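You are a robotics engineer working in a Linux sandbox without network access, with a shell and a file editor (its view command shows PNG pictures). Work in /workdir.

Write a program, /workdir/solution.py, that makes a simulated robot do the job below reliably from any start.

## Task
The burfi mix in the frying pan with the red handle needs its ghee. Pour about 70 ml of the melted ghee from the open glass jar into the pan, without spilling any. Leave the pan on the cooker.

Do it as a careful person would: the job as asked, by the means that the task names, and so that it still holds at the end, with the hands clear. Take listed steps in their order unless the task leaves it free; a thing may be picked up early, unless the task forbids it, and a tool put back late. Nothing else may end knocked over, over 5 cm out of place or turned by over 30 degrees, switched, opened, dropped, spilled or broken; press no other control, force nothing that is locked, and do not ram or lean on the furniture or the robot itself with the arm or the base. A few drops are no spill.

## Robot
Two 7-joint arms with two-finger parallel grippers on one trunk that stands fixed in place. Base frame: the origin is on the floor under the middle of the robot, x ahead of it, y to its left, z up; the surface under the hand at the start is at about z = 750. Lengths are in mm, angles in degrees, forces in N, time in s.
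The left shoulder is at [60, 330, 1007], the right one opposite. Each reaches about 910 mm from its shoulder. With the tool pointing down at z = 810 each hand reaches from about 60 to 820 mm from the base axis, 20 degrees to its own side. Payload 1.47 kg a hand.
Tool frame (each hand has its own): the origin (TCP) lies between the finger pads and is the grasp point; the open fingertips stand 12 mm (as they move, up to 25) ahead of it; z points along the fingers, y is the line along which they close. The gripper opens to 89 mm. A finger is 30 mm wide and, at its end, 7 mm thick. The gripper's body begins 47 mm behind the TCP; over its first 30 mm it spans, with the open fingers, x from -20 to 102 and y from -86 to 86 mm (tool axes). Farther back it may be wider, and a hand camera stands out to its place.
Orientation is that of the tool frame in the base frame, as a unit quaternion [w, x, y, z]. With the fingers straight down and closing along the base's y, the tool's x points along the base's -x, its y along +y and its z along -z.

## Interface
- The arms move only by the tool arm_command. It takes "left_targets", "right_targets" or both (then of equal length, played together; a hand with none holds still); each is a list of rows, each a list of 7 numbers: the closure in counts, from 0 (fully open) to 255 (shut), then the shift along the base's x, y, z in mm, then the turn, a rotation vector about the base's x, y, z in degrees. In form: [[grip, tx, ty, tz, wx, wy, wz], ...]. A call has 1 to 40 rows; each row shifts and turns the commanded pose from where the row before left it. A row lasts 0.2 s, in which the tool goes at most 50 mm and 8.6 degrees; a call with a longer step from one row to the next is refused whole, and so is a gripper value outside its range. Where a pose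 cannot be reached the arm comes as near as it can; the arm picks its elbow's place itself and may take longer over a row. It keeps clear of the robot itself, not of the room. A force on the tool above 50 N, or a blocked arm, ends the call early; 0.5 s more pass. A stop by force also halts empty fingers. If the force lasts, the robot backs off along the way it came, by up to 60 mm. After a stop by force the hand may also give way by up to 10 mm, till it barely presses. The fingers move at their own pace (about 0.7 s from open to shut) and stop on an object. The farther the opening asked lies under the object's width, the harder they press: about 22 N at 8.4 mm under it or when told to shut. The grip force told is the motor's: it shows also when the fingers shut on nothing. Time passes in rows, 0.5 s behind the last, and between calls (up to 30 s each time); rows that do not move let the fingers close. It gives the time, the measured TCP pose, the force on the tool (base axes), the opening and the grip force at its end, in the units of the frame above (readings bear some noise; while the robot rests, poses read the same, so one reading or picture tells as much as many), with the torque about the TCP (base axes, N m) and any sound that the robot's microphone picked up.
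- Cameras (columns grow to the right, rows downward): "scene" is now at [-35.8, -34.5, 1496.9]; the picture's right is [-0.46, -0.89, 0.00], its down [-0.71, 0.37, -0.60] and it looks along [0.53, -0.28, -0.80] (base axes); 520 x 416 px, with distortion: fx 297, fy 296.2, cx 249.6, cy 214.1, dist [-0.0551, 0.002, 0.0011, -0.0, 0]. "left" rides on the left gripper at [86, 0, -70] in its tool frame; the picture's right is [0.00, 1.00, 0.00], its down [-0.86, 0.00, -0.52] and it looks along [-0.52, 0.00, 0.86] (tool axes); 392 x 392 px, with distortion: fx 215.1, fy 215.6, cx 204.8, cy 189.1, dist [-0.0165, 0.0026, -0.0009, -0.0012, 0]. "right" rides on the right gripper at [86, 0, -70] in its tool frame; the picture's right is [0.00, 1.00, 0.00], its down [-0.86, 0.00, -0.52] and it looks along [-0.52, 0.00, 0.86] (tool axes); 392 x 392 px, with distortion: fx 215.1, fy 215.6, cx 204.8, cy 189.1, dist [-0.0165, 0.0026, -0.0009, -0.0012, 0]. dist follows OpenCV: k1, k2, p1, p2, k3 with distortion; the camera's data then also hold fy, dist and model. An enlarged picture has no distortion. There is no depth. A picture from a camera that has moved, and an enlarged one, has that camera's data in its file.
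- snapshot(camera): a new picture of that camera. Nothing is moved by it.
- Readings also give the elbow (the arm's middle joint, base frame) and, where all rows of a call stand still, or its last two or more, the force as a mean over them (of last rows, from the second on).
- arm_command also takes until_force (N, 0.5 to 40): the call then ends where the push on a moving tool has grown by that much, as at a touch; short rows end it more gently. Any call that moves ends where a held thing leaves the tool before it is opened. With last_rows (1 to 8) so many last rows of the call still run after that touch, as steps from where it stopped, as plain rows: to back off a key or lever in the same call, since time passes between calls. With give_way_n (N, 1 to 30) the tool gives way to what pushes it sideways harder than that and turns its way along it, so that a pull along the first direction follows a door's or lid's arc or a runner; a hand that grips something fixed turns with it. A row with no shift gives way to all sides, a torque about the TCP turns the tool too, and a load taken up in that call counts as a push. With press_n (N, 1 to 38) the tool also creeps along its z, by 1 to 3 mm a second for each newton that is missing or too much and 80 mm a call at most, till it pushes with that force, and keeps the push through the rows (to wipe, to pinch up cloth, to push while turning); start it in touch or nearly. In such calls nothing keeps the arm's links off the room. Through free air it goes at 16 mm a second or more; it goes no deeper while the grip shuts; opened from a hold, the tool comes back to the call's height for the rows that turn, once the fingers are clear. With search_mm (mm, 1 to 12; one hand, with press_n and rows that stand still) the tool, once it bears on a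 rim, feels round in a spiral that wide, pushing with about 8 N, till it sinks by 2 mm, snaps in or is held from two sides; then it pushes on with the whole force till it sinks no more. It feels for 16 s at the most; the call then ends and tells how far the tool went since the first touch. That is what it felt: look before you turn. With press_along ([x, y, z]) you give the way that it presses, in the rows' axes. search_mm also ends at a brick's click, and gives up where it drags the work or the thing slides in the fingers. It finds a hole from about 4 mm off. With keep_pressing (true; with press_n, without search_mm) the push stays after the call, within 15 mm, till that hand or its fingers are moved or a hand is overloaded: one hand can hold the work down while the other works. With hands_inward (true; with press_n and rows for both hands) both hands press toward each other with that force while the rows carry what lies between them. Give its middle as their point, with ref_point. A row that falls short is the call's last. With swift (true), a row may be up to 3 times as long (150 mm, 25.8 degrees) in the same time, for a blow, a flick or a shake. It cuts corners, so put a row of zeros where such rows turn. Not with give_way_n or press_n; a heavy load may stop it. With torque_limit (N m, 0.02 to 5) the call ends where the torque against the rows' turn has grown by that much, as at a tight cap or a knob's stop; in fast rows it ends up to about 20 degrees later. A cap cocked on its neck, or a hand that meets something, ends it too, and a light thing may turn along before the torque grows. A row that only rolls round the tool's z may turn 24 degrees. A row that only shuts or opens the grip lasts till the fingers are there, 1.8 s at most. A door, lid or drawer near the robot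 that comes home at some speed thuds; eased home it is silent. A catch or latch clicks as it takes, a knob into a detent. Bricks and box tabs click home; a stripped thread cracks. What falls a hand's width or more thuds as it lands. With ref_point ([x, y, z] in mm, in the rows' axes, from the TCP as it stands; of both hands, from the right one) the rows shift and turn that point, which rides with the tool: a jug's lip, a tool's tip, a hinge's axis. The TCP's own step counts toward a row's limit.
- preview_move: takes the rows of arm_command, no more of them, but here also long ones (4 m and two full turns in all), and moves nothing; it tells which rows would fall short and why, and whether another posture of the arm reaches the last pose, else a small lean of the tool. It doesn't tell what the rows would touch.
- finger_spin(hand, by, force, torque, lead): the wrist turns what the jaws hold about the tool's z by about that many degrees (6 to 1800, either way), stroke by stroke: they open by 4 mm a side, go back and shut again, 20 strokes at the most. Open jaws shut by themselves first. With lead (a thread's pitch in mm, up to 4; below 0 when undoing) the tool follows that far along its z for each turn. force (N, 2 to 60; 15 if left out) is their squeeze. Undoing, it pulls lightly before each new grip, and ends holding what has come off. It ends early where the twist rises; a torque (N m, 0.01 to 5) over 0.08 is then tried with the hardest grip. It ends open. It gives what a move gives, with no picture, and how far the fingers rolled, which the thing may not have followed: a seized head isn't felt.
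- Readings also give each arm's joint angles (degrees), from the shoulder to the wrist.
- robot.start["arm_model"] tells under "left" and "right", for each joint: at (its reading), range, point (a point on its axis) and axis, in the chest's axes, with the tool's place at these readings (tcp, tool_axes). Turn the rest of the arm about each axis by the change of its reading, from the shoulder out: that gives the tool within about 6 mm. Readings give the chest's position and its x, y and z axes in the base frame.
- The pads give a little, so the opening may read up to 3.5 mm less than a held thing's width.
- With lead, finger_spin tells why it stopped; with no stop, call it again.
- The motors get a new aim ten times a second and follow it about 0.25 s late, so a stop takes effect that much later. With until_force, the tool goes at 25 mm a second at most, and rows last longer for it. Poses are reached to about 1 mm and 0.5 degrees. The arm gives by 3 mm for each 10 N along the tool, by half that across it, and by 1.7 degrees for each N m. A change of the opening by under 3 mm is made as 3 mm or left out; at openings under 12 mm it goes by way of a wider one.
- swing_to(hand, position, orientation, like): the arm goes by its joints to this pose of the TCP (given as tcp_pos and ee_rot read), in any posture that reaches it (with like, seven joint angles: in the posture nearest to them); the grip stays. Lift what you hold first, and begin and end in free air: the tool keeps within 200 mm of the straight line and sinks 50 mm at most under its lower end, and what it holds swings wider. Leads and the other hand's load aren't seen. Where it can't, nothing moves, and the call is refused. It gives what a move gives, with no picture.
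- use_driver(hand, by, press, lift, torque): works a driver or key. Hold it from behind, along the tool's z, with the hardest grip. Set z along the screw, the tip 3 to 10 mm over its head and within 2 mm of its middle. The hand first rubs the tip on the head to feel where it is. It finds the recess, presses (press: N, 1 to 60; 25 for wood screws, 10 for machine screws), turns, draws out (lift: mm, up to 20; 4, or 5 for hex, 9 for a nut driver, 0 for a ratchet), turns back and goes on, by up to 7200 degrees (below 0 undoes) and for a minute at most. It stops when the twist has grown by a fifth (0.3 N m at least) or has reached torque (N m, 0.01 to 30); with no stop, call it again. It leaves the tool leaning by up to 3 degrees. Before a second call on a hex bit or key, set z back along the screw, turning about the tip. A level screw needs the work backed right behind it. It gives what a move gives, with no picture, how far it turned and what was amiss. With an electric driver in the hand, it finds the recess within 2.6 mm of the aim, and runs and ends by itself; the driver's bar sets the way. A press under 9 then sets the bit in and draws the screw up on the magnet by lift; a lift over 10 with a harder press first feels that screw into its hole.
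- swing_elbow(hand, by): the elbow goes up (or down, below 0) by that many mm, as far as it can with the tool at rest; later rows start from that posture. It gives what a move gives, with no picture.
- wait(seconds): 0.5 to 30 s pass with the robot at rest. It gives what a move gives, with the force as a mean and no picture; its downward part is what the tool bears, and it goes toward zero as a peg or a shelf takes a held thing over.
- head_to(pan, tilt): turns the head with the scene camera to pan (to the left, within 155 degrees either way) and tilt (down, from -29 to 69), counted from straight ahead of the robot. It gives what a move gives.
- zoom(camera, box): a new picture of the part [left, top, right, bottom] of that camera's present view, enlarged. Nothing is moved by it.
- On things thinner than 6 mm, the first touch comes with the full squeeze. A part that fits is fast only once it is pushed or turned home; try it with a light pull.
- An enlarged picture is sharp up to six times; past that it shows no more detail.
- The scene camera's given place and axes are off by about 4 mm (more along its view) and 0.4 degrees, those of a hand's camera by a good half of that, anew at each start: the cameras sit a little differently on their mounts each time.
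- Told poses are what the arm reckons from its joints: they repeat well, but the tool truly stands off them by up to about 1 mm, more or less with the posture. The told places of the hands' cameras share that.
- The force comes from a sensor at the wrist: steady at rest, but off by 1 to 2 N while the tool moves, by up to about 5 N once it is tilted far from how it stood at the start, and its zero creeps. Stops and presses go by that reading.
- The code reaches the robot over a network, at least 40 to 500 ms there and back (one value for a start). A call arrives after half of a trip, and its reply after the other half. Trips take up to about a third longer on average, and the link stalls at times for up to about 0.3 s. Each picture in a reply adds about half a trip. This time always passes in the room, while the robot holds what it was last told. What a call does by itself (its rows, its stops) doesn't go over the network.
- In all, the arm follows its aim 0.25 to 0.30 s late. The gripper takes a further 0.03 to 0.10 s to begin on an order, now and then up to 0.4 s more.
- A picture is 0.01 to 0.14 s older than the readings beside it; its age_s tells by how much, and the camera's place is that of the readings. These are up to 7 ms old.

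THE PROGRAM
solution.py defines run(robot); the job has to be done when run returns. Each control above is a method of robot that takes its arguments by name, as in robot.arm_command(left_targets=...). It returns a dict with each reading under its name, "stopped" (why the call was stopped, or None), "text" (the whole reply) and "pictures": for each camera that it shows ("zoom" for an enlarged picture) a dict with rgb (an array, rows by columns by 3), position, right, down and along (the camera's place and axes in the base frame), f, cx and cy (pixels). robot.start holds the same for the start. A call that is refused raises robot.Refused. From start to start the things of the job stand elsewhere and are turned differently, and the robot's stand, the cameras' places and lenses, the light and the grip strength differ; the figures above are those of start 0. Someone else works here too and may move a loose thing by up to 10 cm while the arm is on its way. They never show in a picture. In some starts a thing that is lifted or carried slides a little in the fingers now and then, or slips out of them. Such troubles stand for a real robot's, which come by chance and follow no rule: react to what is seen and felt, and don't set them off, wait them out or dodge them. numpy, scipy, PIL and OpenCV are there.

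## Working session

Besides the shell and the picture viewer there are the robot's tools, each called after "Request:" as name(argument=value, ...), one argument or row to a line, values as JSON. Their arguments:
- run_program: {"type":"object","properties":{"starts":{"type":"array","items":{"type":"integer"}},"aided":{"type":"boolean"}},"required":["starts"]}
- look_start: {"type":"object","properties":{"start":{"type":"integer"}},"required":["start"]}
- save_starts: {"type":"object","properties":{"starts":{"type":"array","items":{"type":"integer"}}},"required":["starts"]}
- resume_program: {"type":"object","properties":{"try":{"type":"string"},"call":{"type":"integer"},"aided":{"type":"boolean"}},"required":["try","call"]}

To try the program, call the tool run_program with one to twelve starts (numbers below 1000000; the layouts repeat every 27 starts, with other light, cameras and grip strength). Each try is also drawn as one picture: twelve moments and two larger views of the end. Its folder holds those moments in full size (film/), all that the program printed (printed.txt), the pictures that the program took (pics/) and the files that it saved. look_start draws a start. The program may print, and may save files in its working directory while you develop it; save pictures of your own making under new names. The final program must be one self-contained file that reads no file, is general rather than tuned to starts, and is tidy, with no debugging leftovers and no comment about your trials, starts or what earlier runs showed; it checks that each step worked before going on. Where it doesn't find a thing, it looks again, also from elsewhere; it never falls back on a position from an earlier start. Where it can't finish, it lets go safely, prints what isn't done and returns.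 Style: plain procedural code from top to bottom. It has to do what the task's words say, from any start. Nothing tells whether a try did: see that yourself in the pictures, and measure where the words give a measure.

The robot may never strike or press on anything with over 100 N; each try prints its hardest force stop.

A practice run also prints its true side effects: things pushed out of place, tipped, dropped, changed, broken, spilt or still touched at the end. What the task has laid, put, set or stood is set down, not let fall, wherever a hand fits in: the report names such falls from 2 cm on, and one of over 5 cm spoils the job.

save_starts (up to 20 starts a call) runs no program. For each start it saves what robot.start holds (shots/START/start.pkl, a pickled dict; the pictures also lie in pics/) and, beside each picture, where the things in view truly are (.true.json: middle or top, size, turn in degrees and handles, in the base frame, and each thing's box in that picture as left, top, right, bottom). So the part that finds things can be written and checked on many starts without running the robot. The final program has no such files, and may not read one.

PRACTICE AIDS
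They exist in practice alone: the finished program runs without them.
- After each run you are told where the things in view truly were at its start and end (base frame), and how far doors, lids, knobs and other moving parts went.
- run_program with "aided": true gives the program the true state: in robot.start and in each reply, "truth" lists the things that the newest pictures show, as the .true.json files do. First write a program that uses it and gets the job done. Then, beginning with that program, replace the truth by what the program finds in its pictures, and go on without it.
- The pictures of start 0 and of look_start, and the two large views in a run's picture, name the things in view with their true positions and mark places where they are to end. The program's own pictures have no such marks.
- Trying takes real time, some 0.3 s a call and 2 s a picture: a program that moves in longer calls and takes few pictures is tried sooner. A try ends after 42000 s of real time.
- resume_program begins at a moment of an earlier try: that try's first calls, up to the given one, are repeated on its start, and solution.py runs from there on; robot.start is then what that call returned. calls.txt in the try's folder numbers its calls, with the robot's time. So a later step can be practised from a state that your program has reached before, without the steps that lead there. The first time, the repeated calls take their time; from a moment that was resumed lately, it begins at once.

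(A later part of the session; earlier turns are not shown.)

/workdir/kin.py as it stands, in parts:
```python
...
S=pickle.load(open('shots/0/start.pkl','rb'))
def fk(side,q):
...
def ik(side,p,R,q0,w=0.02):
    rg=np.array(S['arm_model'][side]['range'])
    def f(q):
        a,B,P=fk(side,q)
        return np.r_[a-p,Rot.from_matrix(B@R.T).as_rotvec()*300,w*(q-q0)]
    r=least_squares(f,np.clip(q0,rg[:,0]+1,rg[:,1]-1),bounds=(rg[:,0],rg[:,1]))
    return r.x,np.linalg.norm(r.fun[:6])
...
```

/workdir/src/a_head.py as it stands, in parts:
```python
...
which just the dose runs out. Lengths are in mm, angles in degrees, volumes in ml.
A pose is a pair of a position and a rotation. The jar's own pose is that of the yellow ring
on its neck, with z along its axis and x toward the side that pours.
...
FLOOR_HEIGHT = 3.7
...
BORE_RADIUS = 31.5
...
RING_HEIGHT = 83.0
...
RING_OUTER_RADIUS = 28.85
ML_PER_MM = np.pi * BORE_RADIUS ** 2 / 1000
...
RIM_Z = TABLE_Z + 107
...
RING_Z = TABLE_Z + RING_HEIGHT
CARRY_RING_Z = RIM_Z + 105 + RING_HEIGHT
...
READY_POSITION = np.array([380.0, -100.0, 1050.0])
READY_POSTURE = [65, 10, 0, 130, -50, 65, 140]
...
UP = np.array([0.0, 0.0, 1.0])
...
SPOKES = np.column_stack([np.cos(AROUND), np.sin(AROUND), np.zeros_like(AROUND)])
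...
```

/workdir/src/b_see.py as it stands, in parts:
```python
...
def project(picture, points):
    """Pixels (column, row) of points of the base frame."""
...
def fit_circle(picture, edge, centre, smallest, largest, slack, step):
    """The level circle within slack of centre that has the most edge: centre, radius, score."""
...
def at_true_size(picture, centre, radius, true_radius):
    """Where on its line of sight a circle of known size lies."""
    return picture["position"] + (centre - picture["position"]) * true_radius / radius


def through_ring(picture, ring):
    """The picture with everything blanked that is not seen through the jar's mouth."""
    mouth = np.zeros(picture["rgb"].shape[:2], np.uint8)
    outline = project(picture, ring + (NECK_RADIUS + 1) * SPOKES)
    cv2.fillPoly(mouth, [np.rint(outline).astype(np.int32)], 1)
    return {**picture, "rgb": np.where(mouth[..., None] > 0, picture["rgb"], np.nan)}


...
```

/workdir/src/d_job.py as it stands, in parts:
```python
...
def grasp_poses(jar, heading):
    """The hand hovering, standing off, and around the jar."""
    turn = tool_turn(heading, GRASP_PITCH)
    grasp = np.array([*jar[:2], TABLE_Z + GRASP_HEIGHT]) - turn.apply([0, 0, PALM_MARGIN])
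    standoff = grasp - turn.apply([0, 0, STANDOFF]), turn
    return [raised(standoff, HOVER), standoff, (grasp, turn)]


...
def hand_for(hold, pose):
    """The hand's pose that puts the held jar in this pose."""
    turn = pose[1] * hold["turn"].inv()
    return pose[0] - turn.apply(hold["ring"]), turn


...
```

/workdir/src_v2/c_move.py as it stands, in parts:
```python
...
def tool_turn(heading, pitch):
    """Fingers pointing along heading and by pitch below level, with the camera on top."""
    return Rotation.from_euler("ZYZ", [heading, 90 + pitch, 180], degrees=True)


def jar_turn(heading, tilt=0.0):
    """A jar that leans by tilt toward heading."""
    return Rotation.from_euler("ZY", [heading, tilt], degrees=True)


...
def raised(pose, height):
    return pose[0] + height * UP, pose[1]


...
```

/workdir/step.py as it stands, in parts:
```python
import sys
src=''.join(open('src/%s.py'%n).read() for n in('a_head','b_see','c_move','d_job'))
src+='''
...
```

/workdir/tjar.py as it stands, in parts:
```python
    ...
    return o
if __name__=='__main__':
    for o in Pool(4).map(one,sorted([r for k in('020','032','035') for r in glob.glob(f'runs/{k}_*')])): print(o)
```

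View /workdir/m040.png

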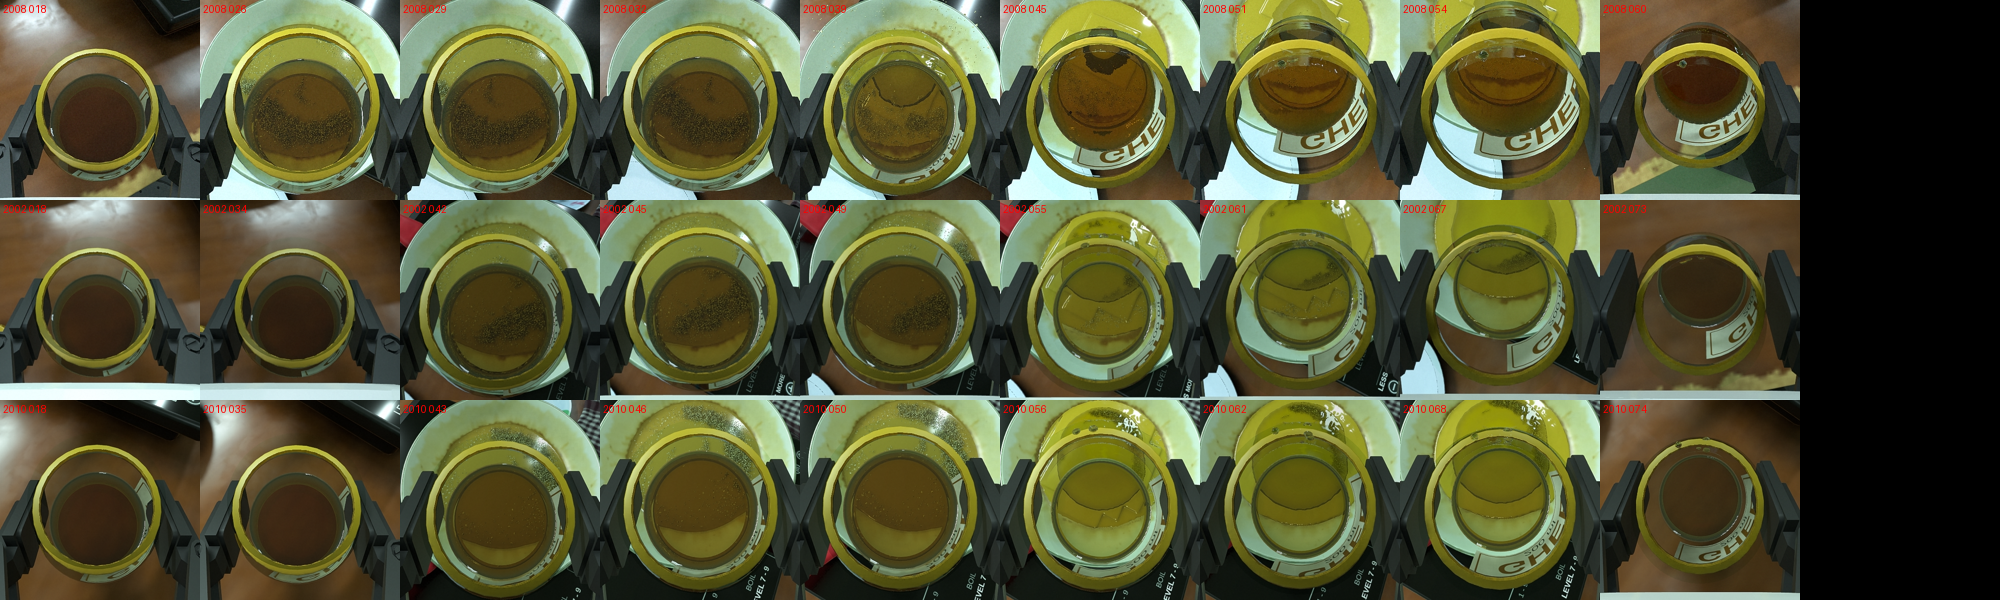

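```bash
cd /workdir && cat > relook.py <<'E'
import sys,json,glob,numpy as np,cv2
from PIL import Image
src=''.join(open('src/%s.py'%n).read() for n in('a_head','b_see','c_move','d_job'));exec(src)
def load(f):
    j=json.load(open(f.replace('.png','.json')));p={k:(np.array(v) if isinstance(v,list) else v) for k,v in j.items()}
    p['rgb']=np.array(Image.open(f).convert('RGB'));return p
CAM=np.array([[0,1,0],[-0.856,0,-0.517],[-0.517,0,0.856]]).T
def tool_of(p):
    R=np.column_stack([p['right'],p['down'],p['along']])@np.linalg.inv(CAM);R=Rotation.from_matrix(R)
    return p['position']-R.apply([86,0,-70]),R
if __name__=='__main__':
  rows=[]
  for d in sys.argv[1:]:
    ims=[]
    for f in sorted(glob.glob(d+'/pics/*zoom.png'))[1:]:
        n=int(f[-12:-9]);p=load(f);q=load(f'{d}/pics/{n-1:03d}_right.png')
        pos,R=tool_of(q);z=R.apply([0,0,1]);pitch=np.degrees(np.arcsin(-z[2]));head=np.degrees(np.arctan2(z[1],z[0]))
        # guess: ring on the picture's middle
        h,w=p['rgb'].shape[:2];ray=p['along']+p['right']*(w/2-p['cx'])/p['f']+p['down']*(h/2-p['cy'])/p['f'];ray/=np.linalg.norm(ray)
        c,r,s=fit_circle(p,ring_edge,p['position']+ray*92,20,38,16,0.1);ring=at_true_size(p,c,r,RING_OUTER_RADIUS)
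        c2,r2,s2=fit_circle(through_ring(p,ring),ghee_edge,ring-55*UP,24,43,24,0.1);su=at_true_size(p,c2,r2,BORE_RADIUS)
        fw,sd,up=jar_turn(head).inv().apply(ring-su)
        print(f[-22:],'pitch %.1f'%pitch,'ring(tool)',R.inv().apply(ring-pos).round(1),'s %.2f %.2f'%(s,s2),'lean %.1f side %.1f'%(np.degrees(np.arctan2(fw,up)),sd),'pivot %.1f'%(np.degrees(np.arctan2(fw,up))-(pitch-31)),'ml %.0f'%((RING_HEIGHT-np.hypot(fw,up)-FLOOR_HEIGHT)*ML_PER_MM))
        im=p['rgb'].copy()
        for cc,rr,col in((c,r,(255,0,0)),(c2,r2,(0,255,255))):
            for x,y in project(p,cc+rr*SPOKES[::2]): cv2.circle(im,(int(round(x)),int(round(y))),1,col,-1)
        ims.append(im)
    ims=ims[-5:-1];rows.append(np.hstack(ims))
  Image.fromarray(np.vstack(rows)).save('m040.png')
E
python3 relook.py runs/040_start2008 runs/040_start2002 runs/040_start2010
```

```text
2008/pics/018_zoom.png pitch 31.3 ring(tool) [25.9 -1.2 -5.8] s 0.77 0.34 lean -1.1 side -0.1 pivot -1.4 ml 117
2008/pics/026_zoom.png pitch 31.4 ring(tool) [25.9 -1.1 -6. ] s 0.73 0.27 lean -3.6 side -0.1 pivot -4.0 ml 103
2008/pics/029_zoom.png pitch 31.4 ring(tool) [25.9 -1.2 -5.9] s 0.70 0.29 lean -4.0 side -0.3 pivot -4.4 ml 102
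2008/pics/032_zoom.png pitch 31.4 ring(tool) [25.9 -1.1 -6. ] s 0.70 0.40 lean -1.1 side 0.0 pivot -1.5 ml 118
2008/pics/039_zoom.png pitch 31.1 ring(tool) [22.7 -1.3 -7.9] s 0.68 0.66 lean -8.4 side -0.1 pivot -8.5 ml 99
2008/pics/045_zoom.png pitch 37.9 ring(tool) [16.5 -1.3 -6.1] s 0.74 0.51 lean -13.7 side 0.1 pivot -20.6 ml 108
2008/pics/051_zoom.png pitch 45.8 ring(tool) [ 6.5 -3.5 -0.6] s 0.51 0.35 lean -19.3 side 2.5 pivot -34.2 ml 123
2008/pics/054_zoom.png pitch 45.9 ring(tool) [ 5.7 -4.2  0.1] s 0.52 0.37 lean -18.8 side 2.7 pivot -33.7 ml 125
2008/pics/060_zoom.png pitch 53.7 ring(tool) [ 7.4 -1.3 -2.1] s 0.57 0.38 lean -10.3 side 0.3 pivot -33.0 ml 105
2002/pics/018_zoom.png pitch 30.9 ring(tool) [23.5 -2.4 -4.7] s 0.74 0.32 lean -1.0 side -0.2 pivot -0.9 ml 101
2002/pics/034_zoom.png pitch 30.9 ring(tool) [24.2 -2.4 -5.1] s 0.74 0.33 lean -1.0 side -0.2 pivot -0.9 ml 101
2002/pics/042_zoom.png pitch 30.8 ring(tool) [21.4 -2.5 -5.9] s 0.69 0.47 lean -3.5 side -0.2 pivot -3.3 ml 104
2002/pics/045_zoom.png pitch 33.0 ring(tool) [21.  -2.6 -5.9] s 0.70 0.48 lean -1.8 side -0.2 pivot -3.8 ml 104
2002/pics/049_zoom.png pitch 33.4 ring(tool) [20.7 -2.5 -5.9] s 0.68 0.48 lean -1.4 side -0.4 pivot -3.8 ml 104
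2002/pics/055_zoom.png pitch 33.5 ring(tool) [14.8 -2.3 -4.5] s 0.71 0.66 lean -6.6 side -0.3 pivot -9.1 ml 52
2002/pics/061_zoom.png pitch 38.6 ring(tool) [11.3 -2.6 -3.5] s 0.73 0.66 lean -7.6 side -0.0 pivot -15.2 ml 51
2002/pics/067_zoom.png pitch 44.9 ring(tool) [ 7.3 -2.4 -2.8] s 0.77 0.49 lean -5.2 side -0.1 pivot -19.1 ml 44
2002/pics/073_zoom.png pitch 48.8 ring(tool) [-4.2 -2.8  5.1] s 0.64 0.25 lean 2.4 side 4.1 pivot -15.5 ml -71
2010/pics/018_zoom.png pitch 30.7 ring(tool) [ 27.   -0.5 -10.3] s 0.79 0.34 lean 0.1 side 0.2 pivot 0.3 ml 110
2010/pics/035_zoom.png pitch 30.9 ring(tool) [ 27.5  -0.4 -10.3] s 0.79 0.33 lean 0.0 side 0.2 pivot 0.1 ml 109
2010/pics/043_zoom.png pitch 30.8 ring(tool) [ 21.3  -0.5 -10.7] s 0.73 0.67 lean -5.5 side 0.0 pivot -5.3 ml 110
2010/pics/046_zoom.png pitch 35.1 ring(tool) [ 20.4  -0.5 -11. ] s 0.76 0.69 lean -1.8 side -0.1 pivot -5.9 ml 111
2010/pics/050_zoom.png pitch 35.5 ring(tool) [ 20.3  -0.3 -10.9] s 0.76 0.66 lean -1.5 side -0.1 pivot -6.0 ml 111
2010/pics/056_zoom.png pitch 35.5 ring(tool) [ 20.3  -0.6 -10.8] s 0.76 0.63 lean -1.3 side -0.0 pivot -5.9 ml 51
2010/pics/062_zoom.png pitch 35.9 ring(tool) [ 18.1  -0.4 -10.3] s 0.79 0.67 lean -2.7 side 0.4 pivot -7.6 ml 51
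2010/pics/068_zoom.png pitch 37.4 ring(tool) [15.9 -0.4 -9.4] s 0.87 0.73 lean -5.6 side 0.1 pivot -12.0 ml 52
2010/pics/074_zoom.png pitch 41.3 ring(tool) [15.6 -0.5 -9.9] s 0.78 0.45 lean -2.0 side -0.2 pivot -12.2 ml 45
```

View /workdir/m040.png

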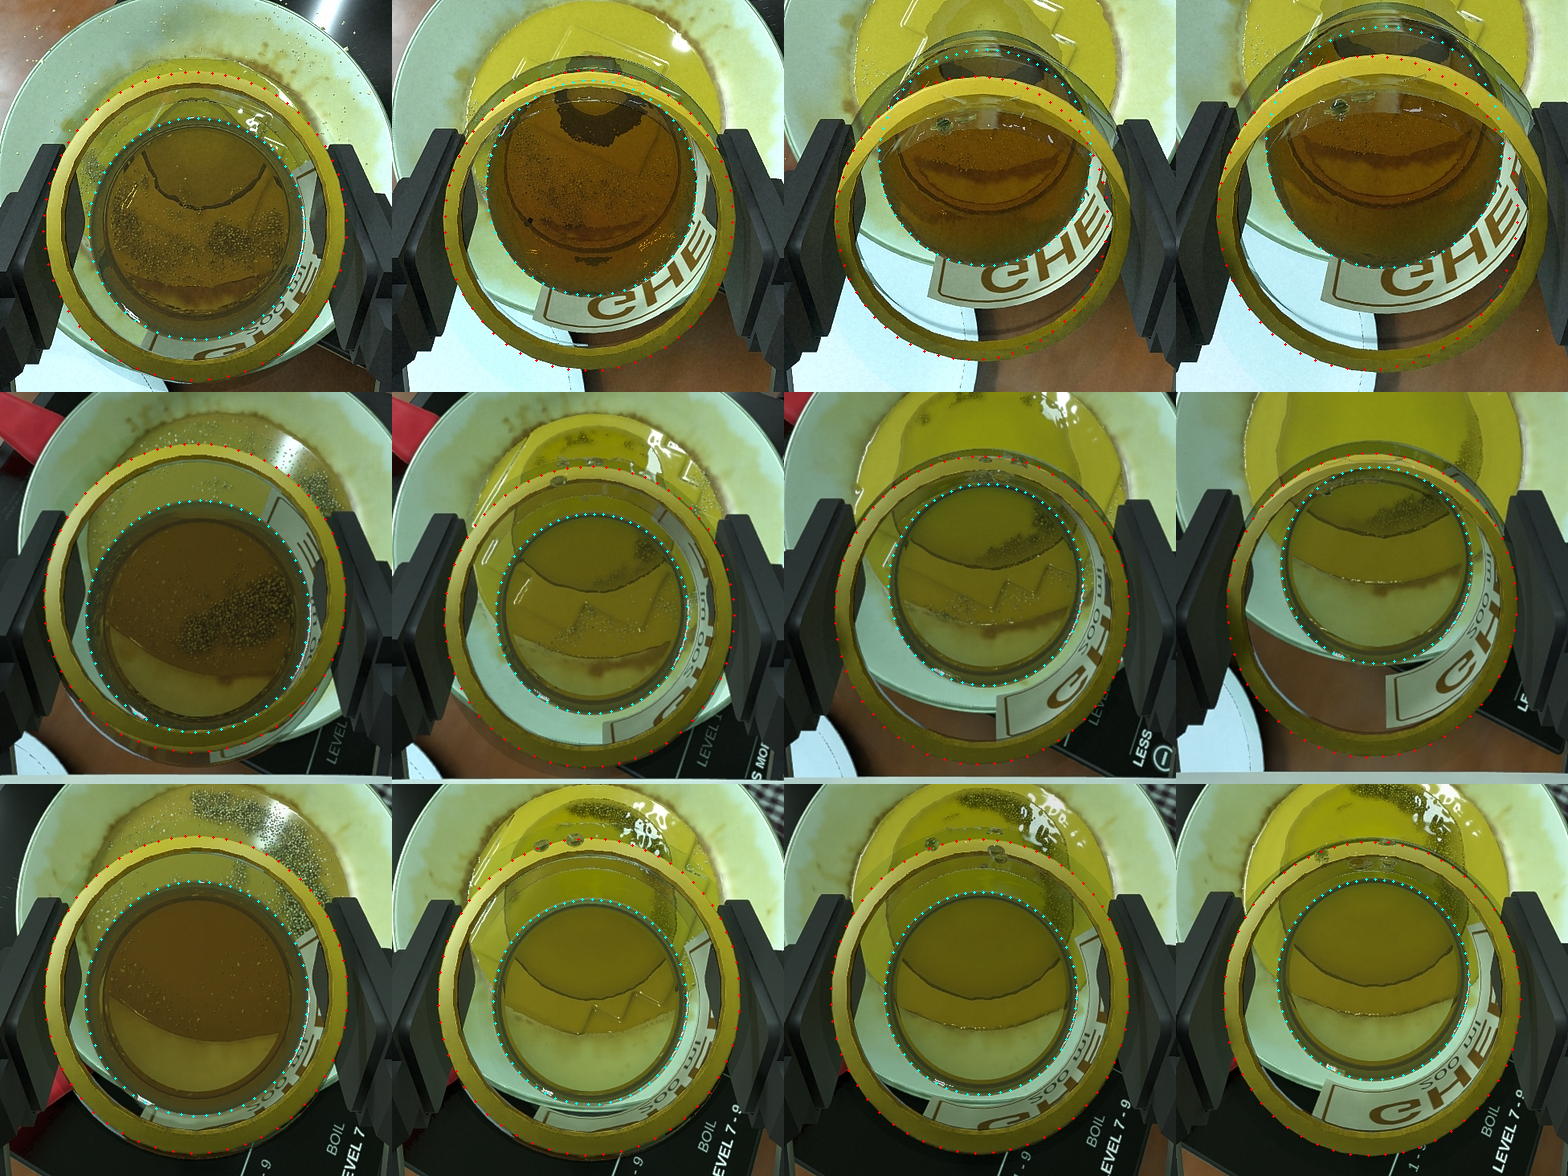

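```bash
cd /workdir && cp -r src src_v3 && cp solution.py solution_v3.py && ls *.py && cat slide.py | head -30 && cat dose.py | head -30 && python3 - <<'E'
import pickle
s=pickle.load(open('shots/0/start.pkl','rb'))
print(s['arm_model']['right'])
E
```

```text
data.py
dev.py
dose.py
dry.py
ends.py
exp.py
final_v1.py
fitpan.py
fitpan2.py
fitring.py
hov2.py
hover.py
kin.py
lib.py
look.py
look2.py
mock.py
mont.py
plot.py
relook.py
showdev.py
showfit.py
showlog.py
slide.py
solution.py
solution_v3.py
speck.py
step.py
summ.py
t1.py
t2.py
t3.py
t4.py
t5.py
tchain.py
tck.py
tfloor.py
tfloor2.py
tfloor3.py
thand.py
tik.py
tilted.py
tjar.py
tlev.py
tlev2.py
tlev3.py
tring.py
tscene.py
tside.py
tsurf.py
tv.py
watch.py
from data import *
import sys
from scipy.spatial.transform import Rotation as Ro
np.set_printoptions(precision=1,suppress=True,linewidth=200)
for r in sys.argv[1:]:
    L=pickle.load(open(f'runs/{r}/dev.pkl','rb'));o=[];last=None
    for n,a,b in L:
        if isinstance(b,dict) and 'right_tcp_pos' in b:
            st=b;p=np.array(b['right_tcp_pos']);R=Ro.from_quat(np.roll(b['right_ee_rot'],-1))
            pitch=np.degrees(np.arcsin(-R.apply([0,0,1])[2]))
            if b['right_opening']<80 and '-v' not in r: o.append(f"{b['clock']:.0f}s z{p[2]:.0f} o{b['right_opening']} g{b['right_grasp_force']:.0f}")
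            if b['stopped'] and 'left the tool' in b['stopped']: o.append('['+b['stopped']+' '+b['text'][-160:].replace('\n',' ')+']')
        if n=='=find_held_ring' and b is not None:
            ring=b;q=R.inv().apply(b-p);c,s=np.cos(np.radians(31)),np.sin(np.radians(31));o.append('RING fwd%.1f side%.1f up%.1f'%(q[2]*c+q[0]*s,q[1],q[0]*c-q[2]*s))
        if n=='=find_surface' and b is not None:
            d=ring-b;f=R.apply([0,0,1]);f[2]=0;f/=np.linalg.norm(f);o.append('LEAN %.1f/%.1f d%.1f'%(np.degrees(d@f/d[2]),np.degrees(d@np.cross([0,0,1],f)/d[2]),d[2]))
        if n=='=find_jar':o.append('jar'+str(b[:2] if b is not None else b))
    print(r,'; '.join(o),'\n')
from tfloor import *
import sys
for pat in sys.argv[1:]:
  for r in sorted(glob.glob(f'runs/{pat}_*')):
    L=pickle.load(open(r+'/dev.pkl','rb'));rows=[];T=[]
    for n,a,b in L:
        if isinstance(b,dict) and 'right_tcp_pos' in b: st=b
        if n=='=find_held_ring': ring=b
        if n=='=tilt_that_keeps': T.append(b)
        if n=='=find_surface' and b is not None:
            p,t=hand_pose(st);j=t*tool_turn(0,31).inv();d=j.inv().apply(ring-b);q=j.inv().apply(ring-p)
            last=[np.degrees(np.arctan2(d[0],d[2])),q[0],q[2]]
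        if n=='=look_into_jar' and b is not None: rows.append([b,*last,len(T)])
    R=np.array(rows)
    if not len(R): continue
    A,B=R[R[:,4]==0],R[R[:,4]==2]
    if not len(B): continue
    print(r[5:],'full',A[:,0],'lean in hand',A[:,1],'->%.1f'%B[0,1],'shift',(B[0]-A[-1])[2:4],'T %.1f dose %.1f'%(T[1],A[:,0].mean()-B[0,0]))
{'at': [74.88, -51.06, -37.49, 120.08, -28.99, 102.44, -137.83], 'range': [[-175.0, 175.0], [-116.0, 118.0], [-175.0, 175.0], [-3.0, 181.0], [-175.0, 175.0], [-95.0, 178.0], [-175.0, 175.0]], 'point': [[60.0, -330.0, 0.0], [60.0, -330.0, 0.0], [0.6, -550.0, 184.1], [38.2, -533.1, 216.5], [300.0, -346.4, 357.7], [300.0, -346.4, 357.7], [356.5, -295.0, 261.0]], 'axis': [[0.0, 0.0, 1.0], [-0.9654, 0.2608, 0.0], [-0.2029, -0.7509, 0.6285], [-0.6662, 0.5762, 0.4734], [0.7227, 0.6556, 0.219], [-0.672, 0.7406, 0.0006], [0.0024, 0.003, -1.0]], 'slides': [False, False, False, False, False, False, False], 'tcp': [356.9, -294.6, 111.2], 'tool_axes': [[-1.0, -0.0009, -0.0024], [-0.0009, 1.0, 0.003], [0.0024, 0.003, -1.0]]}
```

View /workdir/start0/pics/000_scene.png

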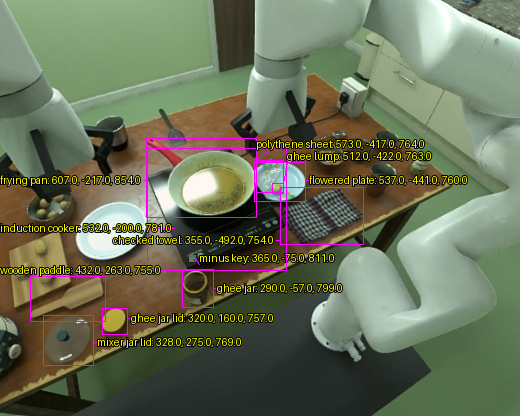

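```bash
cd /workdir && cat kin.py; echo ------; cat tchain.py; echo -----; head -30 tside.py; echo ----; cat data.py | head -40; echo; cat lib.py | head -30
```

```text
import numpy as np, pickle
from scipy.spatial.transform import Rotation as Rot
from scipy.optimize import least_squares
S=pickle.load(open('shots/0/start.pkl','rb'))
def fk(side,q):
    m=S['arm_model'][side]
    R=np.eye(3);t=np.zeros(3);P=[]
    for i in range(7):
        p=np.array(m['point'][i]);a=np.array(m['axis'][i]);a=a/np.linalg.norm(a)
        P.append(R@p+t+[0,0,1007])
        Ri=Rot.from_rotvec(a*np.radians(q[i]-m['at'][i])).as_matrix()
        t=R@(p-Ri@p)+t;R=R@Ri
    return R@np.array(m['tcp'])+t+[0,0,1007],R@np.array(m['tool_axes']).T,np.array(P)
def ori(psi,phi):
    a,b=np.radians([psi,phi])
    z=np.array([np.cos(b)*np.cos(a),np.cos(b)*np.sin(a),-np.sin(b)]);x=np.array([np.sin(b)*np.cos(a),np.sin(b)*np.sin(a),np.cos(b)])
    return np.column_stack([x,np.cross(z,x),z])
def ik(side,p,R,q0,w=0.02):
    rg=np.array(S['arm_model'][side]['range'])
    def f(q):
        a,B,P=fk(side,q)
        return np.r_[a-p,Rot.from_matrix(B@R.T).as_rotvec()*300,w*(q-q0)]
    r=least_squares(f,np.clip(q0,rg[:,0]+1,rg[:,1]-1),bounds=(rg[:,0],rg[:,1]))
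    return r.x,np.linalg.norm(r.fun[:6])
if __name__=='__main__':
    np.set_printoptions(precision=0,suppress=True,linewidth=200)
    for side in ('left','right'):
        print(side,fk(side,np.zeros(7)))
    q0=np.array([50,-20,0,100,0,100,50.])
    for jar in [(238,-51),(290,-57),(253,164),(330,60),(436,84),(413,207)]:
        for psi in (-30,0,30,60):
            for phi in (30,45):
                q,e=ik('right',np.array([*jar,805]),ori(psi,phi),q0)
                P=fk('right',q)[2]
                print(jar,psi,phi,q,round(e),'elbow',P[3],'wrist',P[5])
------
import kin,pickle,numpy as np
from data import shot
exec(''.join(open('src/%s.py'%n).read() for n in('a_head','b_see','c_move','d_job')))
np.set_printoptions(precision=0,suppress=True,linewidth=200)
def follow(q,a,path):
    worst=0
    for b in path:
        n=int(max(np.linalg.norm(b[0]-a[0])/30,np.degrees((b[1]*a[1].inv()).magnitude())/8))+1
        rv=(b[1]*a[1].inv()).as_rotvec()
        for k in range(1,n+1):
            q,e=kin.ik('right',a[0]+(b[0]-a[0])*k/n,(Rotation.from_rotvec(rv*k/n)*a[1]).as_matrix(),q);worst=max(worst,e)
        a=b
    return q,worst
for i in range(27):
    s,T=shot(i);pic=s['pictures']['scene']
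    pan=find_pan(pic,np.array([450,-60.]),400)
    if pan is None or 'ghee jar' not in T: print(i,'hidden');continue
    jar=np.r_[[v for k,v in T['ghee jar'].items() if k=='centre'][0][:2],RING_Z]
    obstacles=np.vstack([pan+PAN_RADIUS*SPOKES,find_red_handle(pic,pan),find_cooker(pic,pan)])
    ready=READY_POSITION,tool_turn(-20,50);q0,_=kin.ik('right',ready[0],ready[1].as_matrix(),np.array(READY_POSTURE,float))
    tried=[]
    def in_reach(r,st,path,g):
        global Q
        Q,e=follow(q0,ready,path);tried.append(round(e));return e<3
    try: h=choose_heading(None,None,jar,obstacles,[])
    except Trouble: print(i,'NO',tried);continue
    g=grasp_poses(jar,h)[-1];hold=dict(ring=g[1].inv().apply(jar-g[0]),turn=g[1].inv()*jar_turn(h))
    up=raised(g,CARRY_RING_Z-RING_Z)
    es=[follow(Q,up,pouring_path(hold,pan,ph,range(0,101,10)))[1] for ph in POUR_HEADINGS[:3]]
    print(i,jar[:2],pan[:2],h,tried,np.array(es))
-----
from data import *
exec(open('src/a_head.py').read()+open('src/b_see.py').read())
ims=[]
for n,tcp in (('022',[542.1,-140.4,923.1]),('070',[541.0,-140.8,923.1])):
    p=loadpic(f'runs/008_start2/pics/{n}_zoom.png');R=ori(-30,31)
    foot=np.array(tcp)+3*R[:,2]-[0,0,52]
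    v=foot-p['position'];v[2]=0;D=np.linalg.norm(v);v/=D;side=np.cross(v,[0,0,1.])
    print('cam above foot',(p['position']-foot)[2],'dist',D)
    u=np.arange(-45,45,0.115);h=np.arange(105,-15,-0.115)
    P=foot+u[None,:,None]*side+h[:,None,None]*UP
    im=np.nan_to_num(colours_at(p,P));im=np.clip((im/255)**0.7*330,0,255).astype(np.uint8).copy()
    for hh in range(-10,101,10):
        y=int((105-hh)/0.115);cv2.line(im,(0,y),(40,y),(255,0,255),1);cv2.putText(im,str(hh),(2,y-3),0,.5,(255,0,255));cv2.line(im,(385,y),(397,y),(255,0,255),1)
    for uu in range(-40,41,10):
        x=int((uu+45)/0.115);cv2.line(im,(x,im.shape[0]-25),(x,im.shape[0]),(255,0,255),1);cv2.putText(im,str(uu),(x+2,im.shape[0]-5),0,.5,(255,0,255))
    ims.append(im)
Image.fromarray(np.hstack(ims)).save('pics/m1.png')
----
from lib import *
import pickle, glob
from PIL import Image
from scipy.ndimage import map_coordinates, gaussian_filter
def loadpic(f):
    p=json.load(open(f[:-4]+'.json'))
    for k in ('position','right','down','along','dist'):
        if k in p: p[k]=np.array(p[k],float)
    p['rgb']=np.array(Image.open(f).convert('RGB'));return p
def shot(i):
    s=pickle.load(open(f'shots/{i}/start.pkl','rb'));T={}
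    for c in ['scene','left','right']:
        for t in json.load(open(f'shots/{i}/pics/000_{c}.true.json'))['things']: T.setdefault(t['name'],t)
    return s,T
def circ(c,r,n=72):
    a=np.linspace(0,2*np.pi,n,endpoint=False)
    return np.asarray(c,float)+r*np.stack([np.cos(a),np.sin(a),0*a],1)
def log(run):
    L=pickle.load(open(f'runs/{run}/log.pkl','rb'));return {t:(s,p) for t,s,p in L}
def sheet(ims,cols,size,out='pics/m1.png'):
    rows=(len(ims)+cols-1)//cols;S=np.zeros((rows*size,cols*size,3),np.uint8)
    for i,a in enumerate(ims):
        if a.ndim==2: a=np.repeat(a[...,None],3,2)
        a=np.clip(a,0,255).astype(np.uint8);k=size/max(a.shape[:2]);a=cv2.resize(a,None,fx=k,fy=k,interpolation=cv2.INTER_AREA if k<1 else cv2.INTER_CUBIC)[:size,:size]
        S[size*(i//cols):size*(i//cols)+a.shape[0],size*(i%cols):size*(i%cols)+a.shape[1]]=a
    Image.fromarray(S).save(out)

import numpy as np, json, cv2
from scipy.spatial.transform import Rotation as Rot
np.set_printoptions(precision=2,suppress=True,linewidth=200)
def ori(psi,phi):
    a,b=np.radians([psi,phi])
    z=np.array([np.cos(b)*np.cos(a),np.cos(b)*np.sin(a),-np.sin(b)]);x=np.array([np.sin(b)*np.cos(a),np.sin(b)*np.sin(a),np.cos(b)])
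    return np.column_stack([x,np.cross(z,x),z])
def quat(R): return [float(v) for v in Rot.from_matrix(R).as_quat(scalar_first=True)]
def pose(r,h): return np.array(r[h+'_tcp_pos']),Rot.from_quat(r[h+'_ee_rot'],scalar_first=True).as_matrix()
def brief(r,h='right'):
    print(r['clock'],r['stopped'],r[h+'_tcp_pos'],r[h+'_ee_rot'],'F',r[h+'_contact_force'],r.get(h+'_mean force'),'T',r[h+'_wrist_torque'],'open',r[h+'_opening'],r[h+'_grasp_force'],'q',r[h+'_joint angles'])
def rows(p0,R0,p1,R1,g,step=25,turn=5):
    w=Rot.from_matrix(R1@R0.T).as_rotvec(degrees=True);d=np.asarray(p1)-p0
    n=max(1,int(np.ceil(max(np.linalg.norm(d)/step,np.linalg.norm(w)/turn))))
    return [[g]+[float(v) for v in np.r_[d,w]/n]]*n
def move(robot,r,h,p,R,g,step=25,turn=5,**kw):
    p0,R0=pose(r,h);rw=rows(p0,R0,p,R,g,step,turn)
    for i in range(0,len(rw),40):
        r=robot.arm_command(**{h+'_targets':rw[i:i+40]},**kw)
        if r['stopped']: break
    brief(r,h)
    return r
def proj(p,X):
    d=np.asarray(X,float)-p['position']
    x=d@p['right']/(d@p['along']);y=d@p['down']/(d@p['along'])
    if 'dist' in p:
        k1,k2,p1,p2,k3=p['dist'];r2=x*x+y*y;k=1+k1*r2+k2*r2*r2+k3*r2**3
        x,y=x*k+2*p1*x*y+p2*(r2+2*x*x),y*k+p1*(r2+2*y*y)+2*p2*x*y
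    return np.stack([p['cx']+p['f']*x,p['cy']+p.get('fy',p['f'])*y],-1)
def zoom_at(robot,cam,X,half):
```

```bash
cd /workdir && cat > tsidek.py <<'E'
import kin,numpy as np,sys
from multiprocessing import Pool
exec(''.join(open('src_v3/%s.py'%n).read() for n in('a_head','b_see','c_move','d_job')))
np.set_printoptions(precision=0,suppress=True,linewidth=220)
rg=np.array(kin.S['arm_model']['right']['range'])
def follow(q,a,path):
    worst=0;Q=[]
    for b in path:
        n=int(max(np.linalg.norm(b[0]-a[0])/30,np.degrees((b[1]*a[1].inv()).magnitude())/8))+1
        rv=(b[1]*a[1].inv()).as_rotvec()
        for k in range(1,n+1):
            q,e=kin.ik('right',a[0]+(b[0]-a[0])*k/n,(Rotation.from_rotvec(rv*k/n)*a[1]).as_matrix(),q);worst=max(worst,e);Q.append(q)
        a=b
    return q,worst,np.array(Q)
def pose(pan,h,side,t):
    turn=Rotation.from_euler('ZYZ',[h+side,t,-side],degrees=True)
    low=np.array([*pan,RIM_Z+62])-turn.apply(jar_turn(side).apply([25.5,0,15]))
    high=np.array([*pan,CARRY_RING_Z])-jar_turn(h).apply([80,0,0])
    return high+(low-high)*min(t/56,1)**2,turn
ready=READY_POSITION,tool_turn(-20,50);q0,_=kin.ik('right',ready[0],ready[1].as_matrix(),np.array(READY_POSTURE,float))
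def case(a):
    side,h=a;out=[]
    for jar,gh,pan in(((310,24),-10,(593,-198)),((253,164),0,(433,-76)),((436,84),-20,(640,-110)),((290,-57),10,(470,-230))):
        jar=np.array([*jar,RING_Z]);G=grasp_poses(jar,gh);g=G[-1];hold=dict(ring=g[1].inv().apply(jar-g[0]),turn=g[1].inv()*jar_turn(gh))
        up=raised(g,CARRY_RING_Z-RING_Z);look=hand_for(hold,pose(pan,h,side,0))
        q,e0,_=follow(q0,ready,G+[up,look])
        q1,e,Q=follow(q,look,[hand_for(hold,pose(pan,h,side,t)) for t in range(10,91,10)])
        P=kin.fk('right',q1)[2]
        out.append(f"e{max(e,e0):.0f} m{np.minimum(Q-rg[:,0],rg[:,1]-Q).min():.0f} dq{abs(np.diff(Q,axis=0)).sum(0).max():.0f} el{P[3][2]:.0f} wr{P[5][2]:.0f}")
    return side,h,out,q,q1
with Pool(8) as p:
    for side,h,out,q,q1 in p.map(case,[(s,h) for s in(78,-78) for h in range(-90,31,15)]): print(side,h,' | '.join(out),q,q1)
E
nproc; time python3 tsidek.py
```

```text
2
78 -90 e52 m26 dq87 el1018 wr1032 | e7 m17 dq74 el1031 wr1060 | e130 m26 dq73 el1026 wr1048 | e0 m40 dq67 el1162 wr1060 [ 50.  24.  -5.  89. -39. 111. 135.] [ 29.  49.   2.  71. -24. 138.  64.]
78 -75 e10 m26 dq103 el1010 wr1015 | e0 m30 dq65 el1104 wr1060 | e87 m26 dq78 el1015 wr1025 | e0 m47 dq71 el1197 wr1056 [ 52.  12.  -2. 107. -45. 101. 133.] [ 36.  40.  -1.  86. -32. 127.  57.]
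78 -60 e0 m55 dq79 el1127 wr1040 | e0 m43 dq71 el1157 wr1056 | e40 m26 dq99 el1009 wr1011 | e0 m51 dq71 el1228 wr1054 [ 54.  -1.   0. 123. -52.  91. 129.] [ 43.  32.  -4. 101. -40. 117.  53.]
78 -45 e0 m62 dq75 el1187 wr1041 | e0 m51 dq72 el1198 wr1053 | e0 m44 dq85 el1065 wr1026 | e0 m44 dq68 el1255 wr1053 [ 55. -15.   1. 138. -58.  81. 124.] [ 49.  23.  -6. 115. -49. 107.  51.]
78 -30 e0 m49 dq70 el1227 wr1043 | e0 m54 dq70 el1232 wr1051 | e0 m68 dq76 el1158 wr1034 | e0 m30 dq60 el1278 wr1052 [ 56. -32.  -2. 153. -66.  71. 115.] [ 54.  15.  -8. 128. -59.  97.  51.]
78 -15 e0 m37 dq61 el1256 wr1046 | e0 m39 dq64 el1260 wr1051 | e0 m55 dq70 el1207 wr1038 | e0 m17 dq54 el1294 wr1052 [ 56. -51. -10. 165. -75.  60. 102.] [ 57.   5. -11. 141. -72.  89.  51.]
78 0 e0 m32 dq50 el1277 wr1049 | e0 m25 dq55 el1282 wr1051 | e0 m47 dq62 el1239 wr1043 | e0 m8 dq65 el1303 wr1053 [ 53. -71. -25. 174. -85.  49.  81.] [ 60.  -4. -16. 153. -88.  81.  51.]
78 15 e0 m32 dq45 el1289 wr1054 | e0 m15 dq54 el1296 wr1052 | e0 m47 dq60 el1259 wr1049 | e0 m4 dq68 el1300 wr1052 [ 46. -86. -48. 177. -88.  40.  49.] [  72.  -17.  -35.  162. -110.   77.   50.]
78 30 e0 m30 dq69 el1290 wr1053 | e0 m11 dq54 el1304 wr1053 | e0 m27 dq70 el1174 wr1064 | e0 m7 dq64 el1220 wr1036 [ 45. -95. -65. 174. -78.  40.  15.] [  85.  -47.  -68.  171. -144.   82.   32.]
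-78 -90 e0 m0 dq84 el999 wr975 | e0 m0 dq85 el963 wr975 | e78 m0 dq159 el886 wr954 | e0 m0 dq87 el1002 wr975 [ 50.  24.  -5.  89. -39. 111. 135.] [124.  90. -84. 142.  19.  29. 175.]
-78 -75 e0 m0 dq96 el1029 wr975 | e0 m0 dq83 el991 wr975 | e128 m0 dq107 el1081 wr1017 | e0 m0 dq98 el1033 wr975 [ 52.  12.  -2. 107. -45. 101. 133.] [129.  84. -83. 154.  16.   6. 175.]
-78 -60 e0 m0 dq106 el1053 wr975 | e0 m0 dq92 el1022 wr975 | e0 m0 dq95 el1037 wr975 | e0 m0 dq108 el1059 wr975 [ 54.  -1.   0. 123. -52.  91. 129.] [-53. -78.  98. 163.  11. -19. 175.]
-78 -45 e12 m0 dq117 el944 wr988 | e0 m0 dq115 el1050 wr975 | e0 m0 dq109 el1056 wr975 | e0 m0 dq127 el1071 wr975 [ 55. -15.   1. 138. -58.  81. 124.] [-63. -76.  98. 169.   4. -49. 175.]
-78 -30 e0 m0 dq104 el960 wr975 | e0 m0 dq118 el1068 wr975 | e0 m0 dq115 el951 wr975 | e4 m0 dq108 el967 wr979 [ 56. -32.  -2. 153. -66.  71. 115.] [  85.  -96.  -99.  168. -175.   61.  175.]
-78 -15 e0 m0 dq90 el995 wr975 | e7 m0 dq109 el954 wr983 | e0 m0 dq115 el983 wr975 | e0 m0 dq96 el1002 wr975 [ 56. -51. -10. 165. -75.  60. 102.] [  78.  -90.  -98.  162. -172.   32.  175.]
-78 0 e0 m14 dq65 el999 wr957 | e0 m0 dq97 el985 wr975 | e1 m0 dq120 el1015 wr975 | e0 m6 dq79 el947 wr929 [ 53. -71. -25. 174. -85.  49.  81.] [  75.  -99. -107.  156. -144.   14.  132.]
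-78 15 e0 m34 dq58 el1079 wr920 | e0 m5 dq82 el1006 wr968 | e0 m23 dq76 el1029 wr947 | e0 m4 dq60 el929 wr924 [ 46. -86. -48. 177. -88.  40.  49.] [  70. -102. -110.  159.  -84.   17.   67.]
-78 30 e0 m39 dq65 el1143 wr932 | e0 m11 dq71 el999 wr919 | e0 m28 dq44 el1095 wr942 | e0 m8 dq37 el920 wr949 [ 45. -95. -65. 174. -78.  40.  15.] [  69. -105. -102.  155.  -50.   35.   39.]
real	0m35.230s
user	1m8.342s
sys	0m0.222s
```

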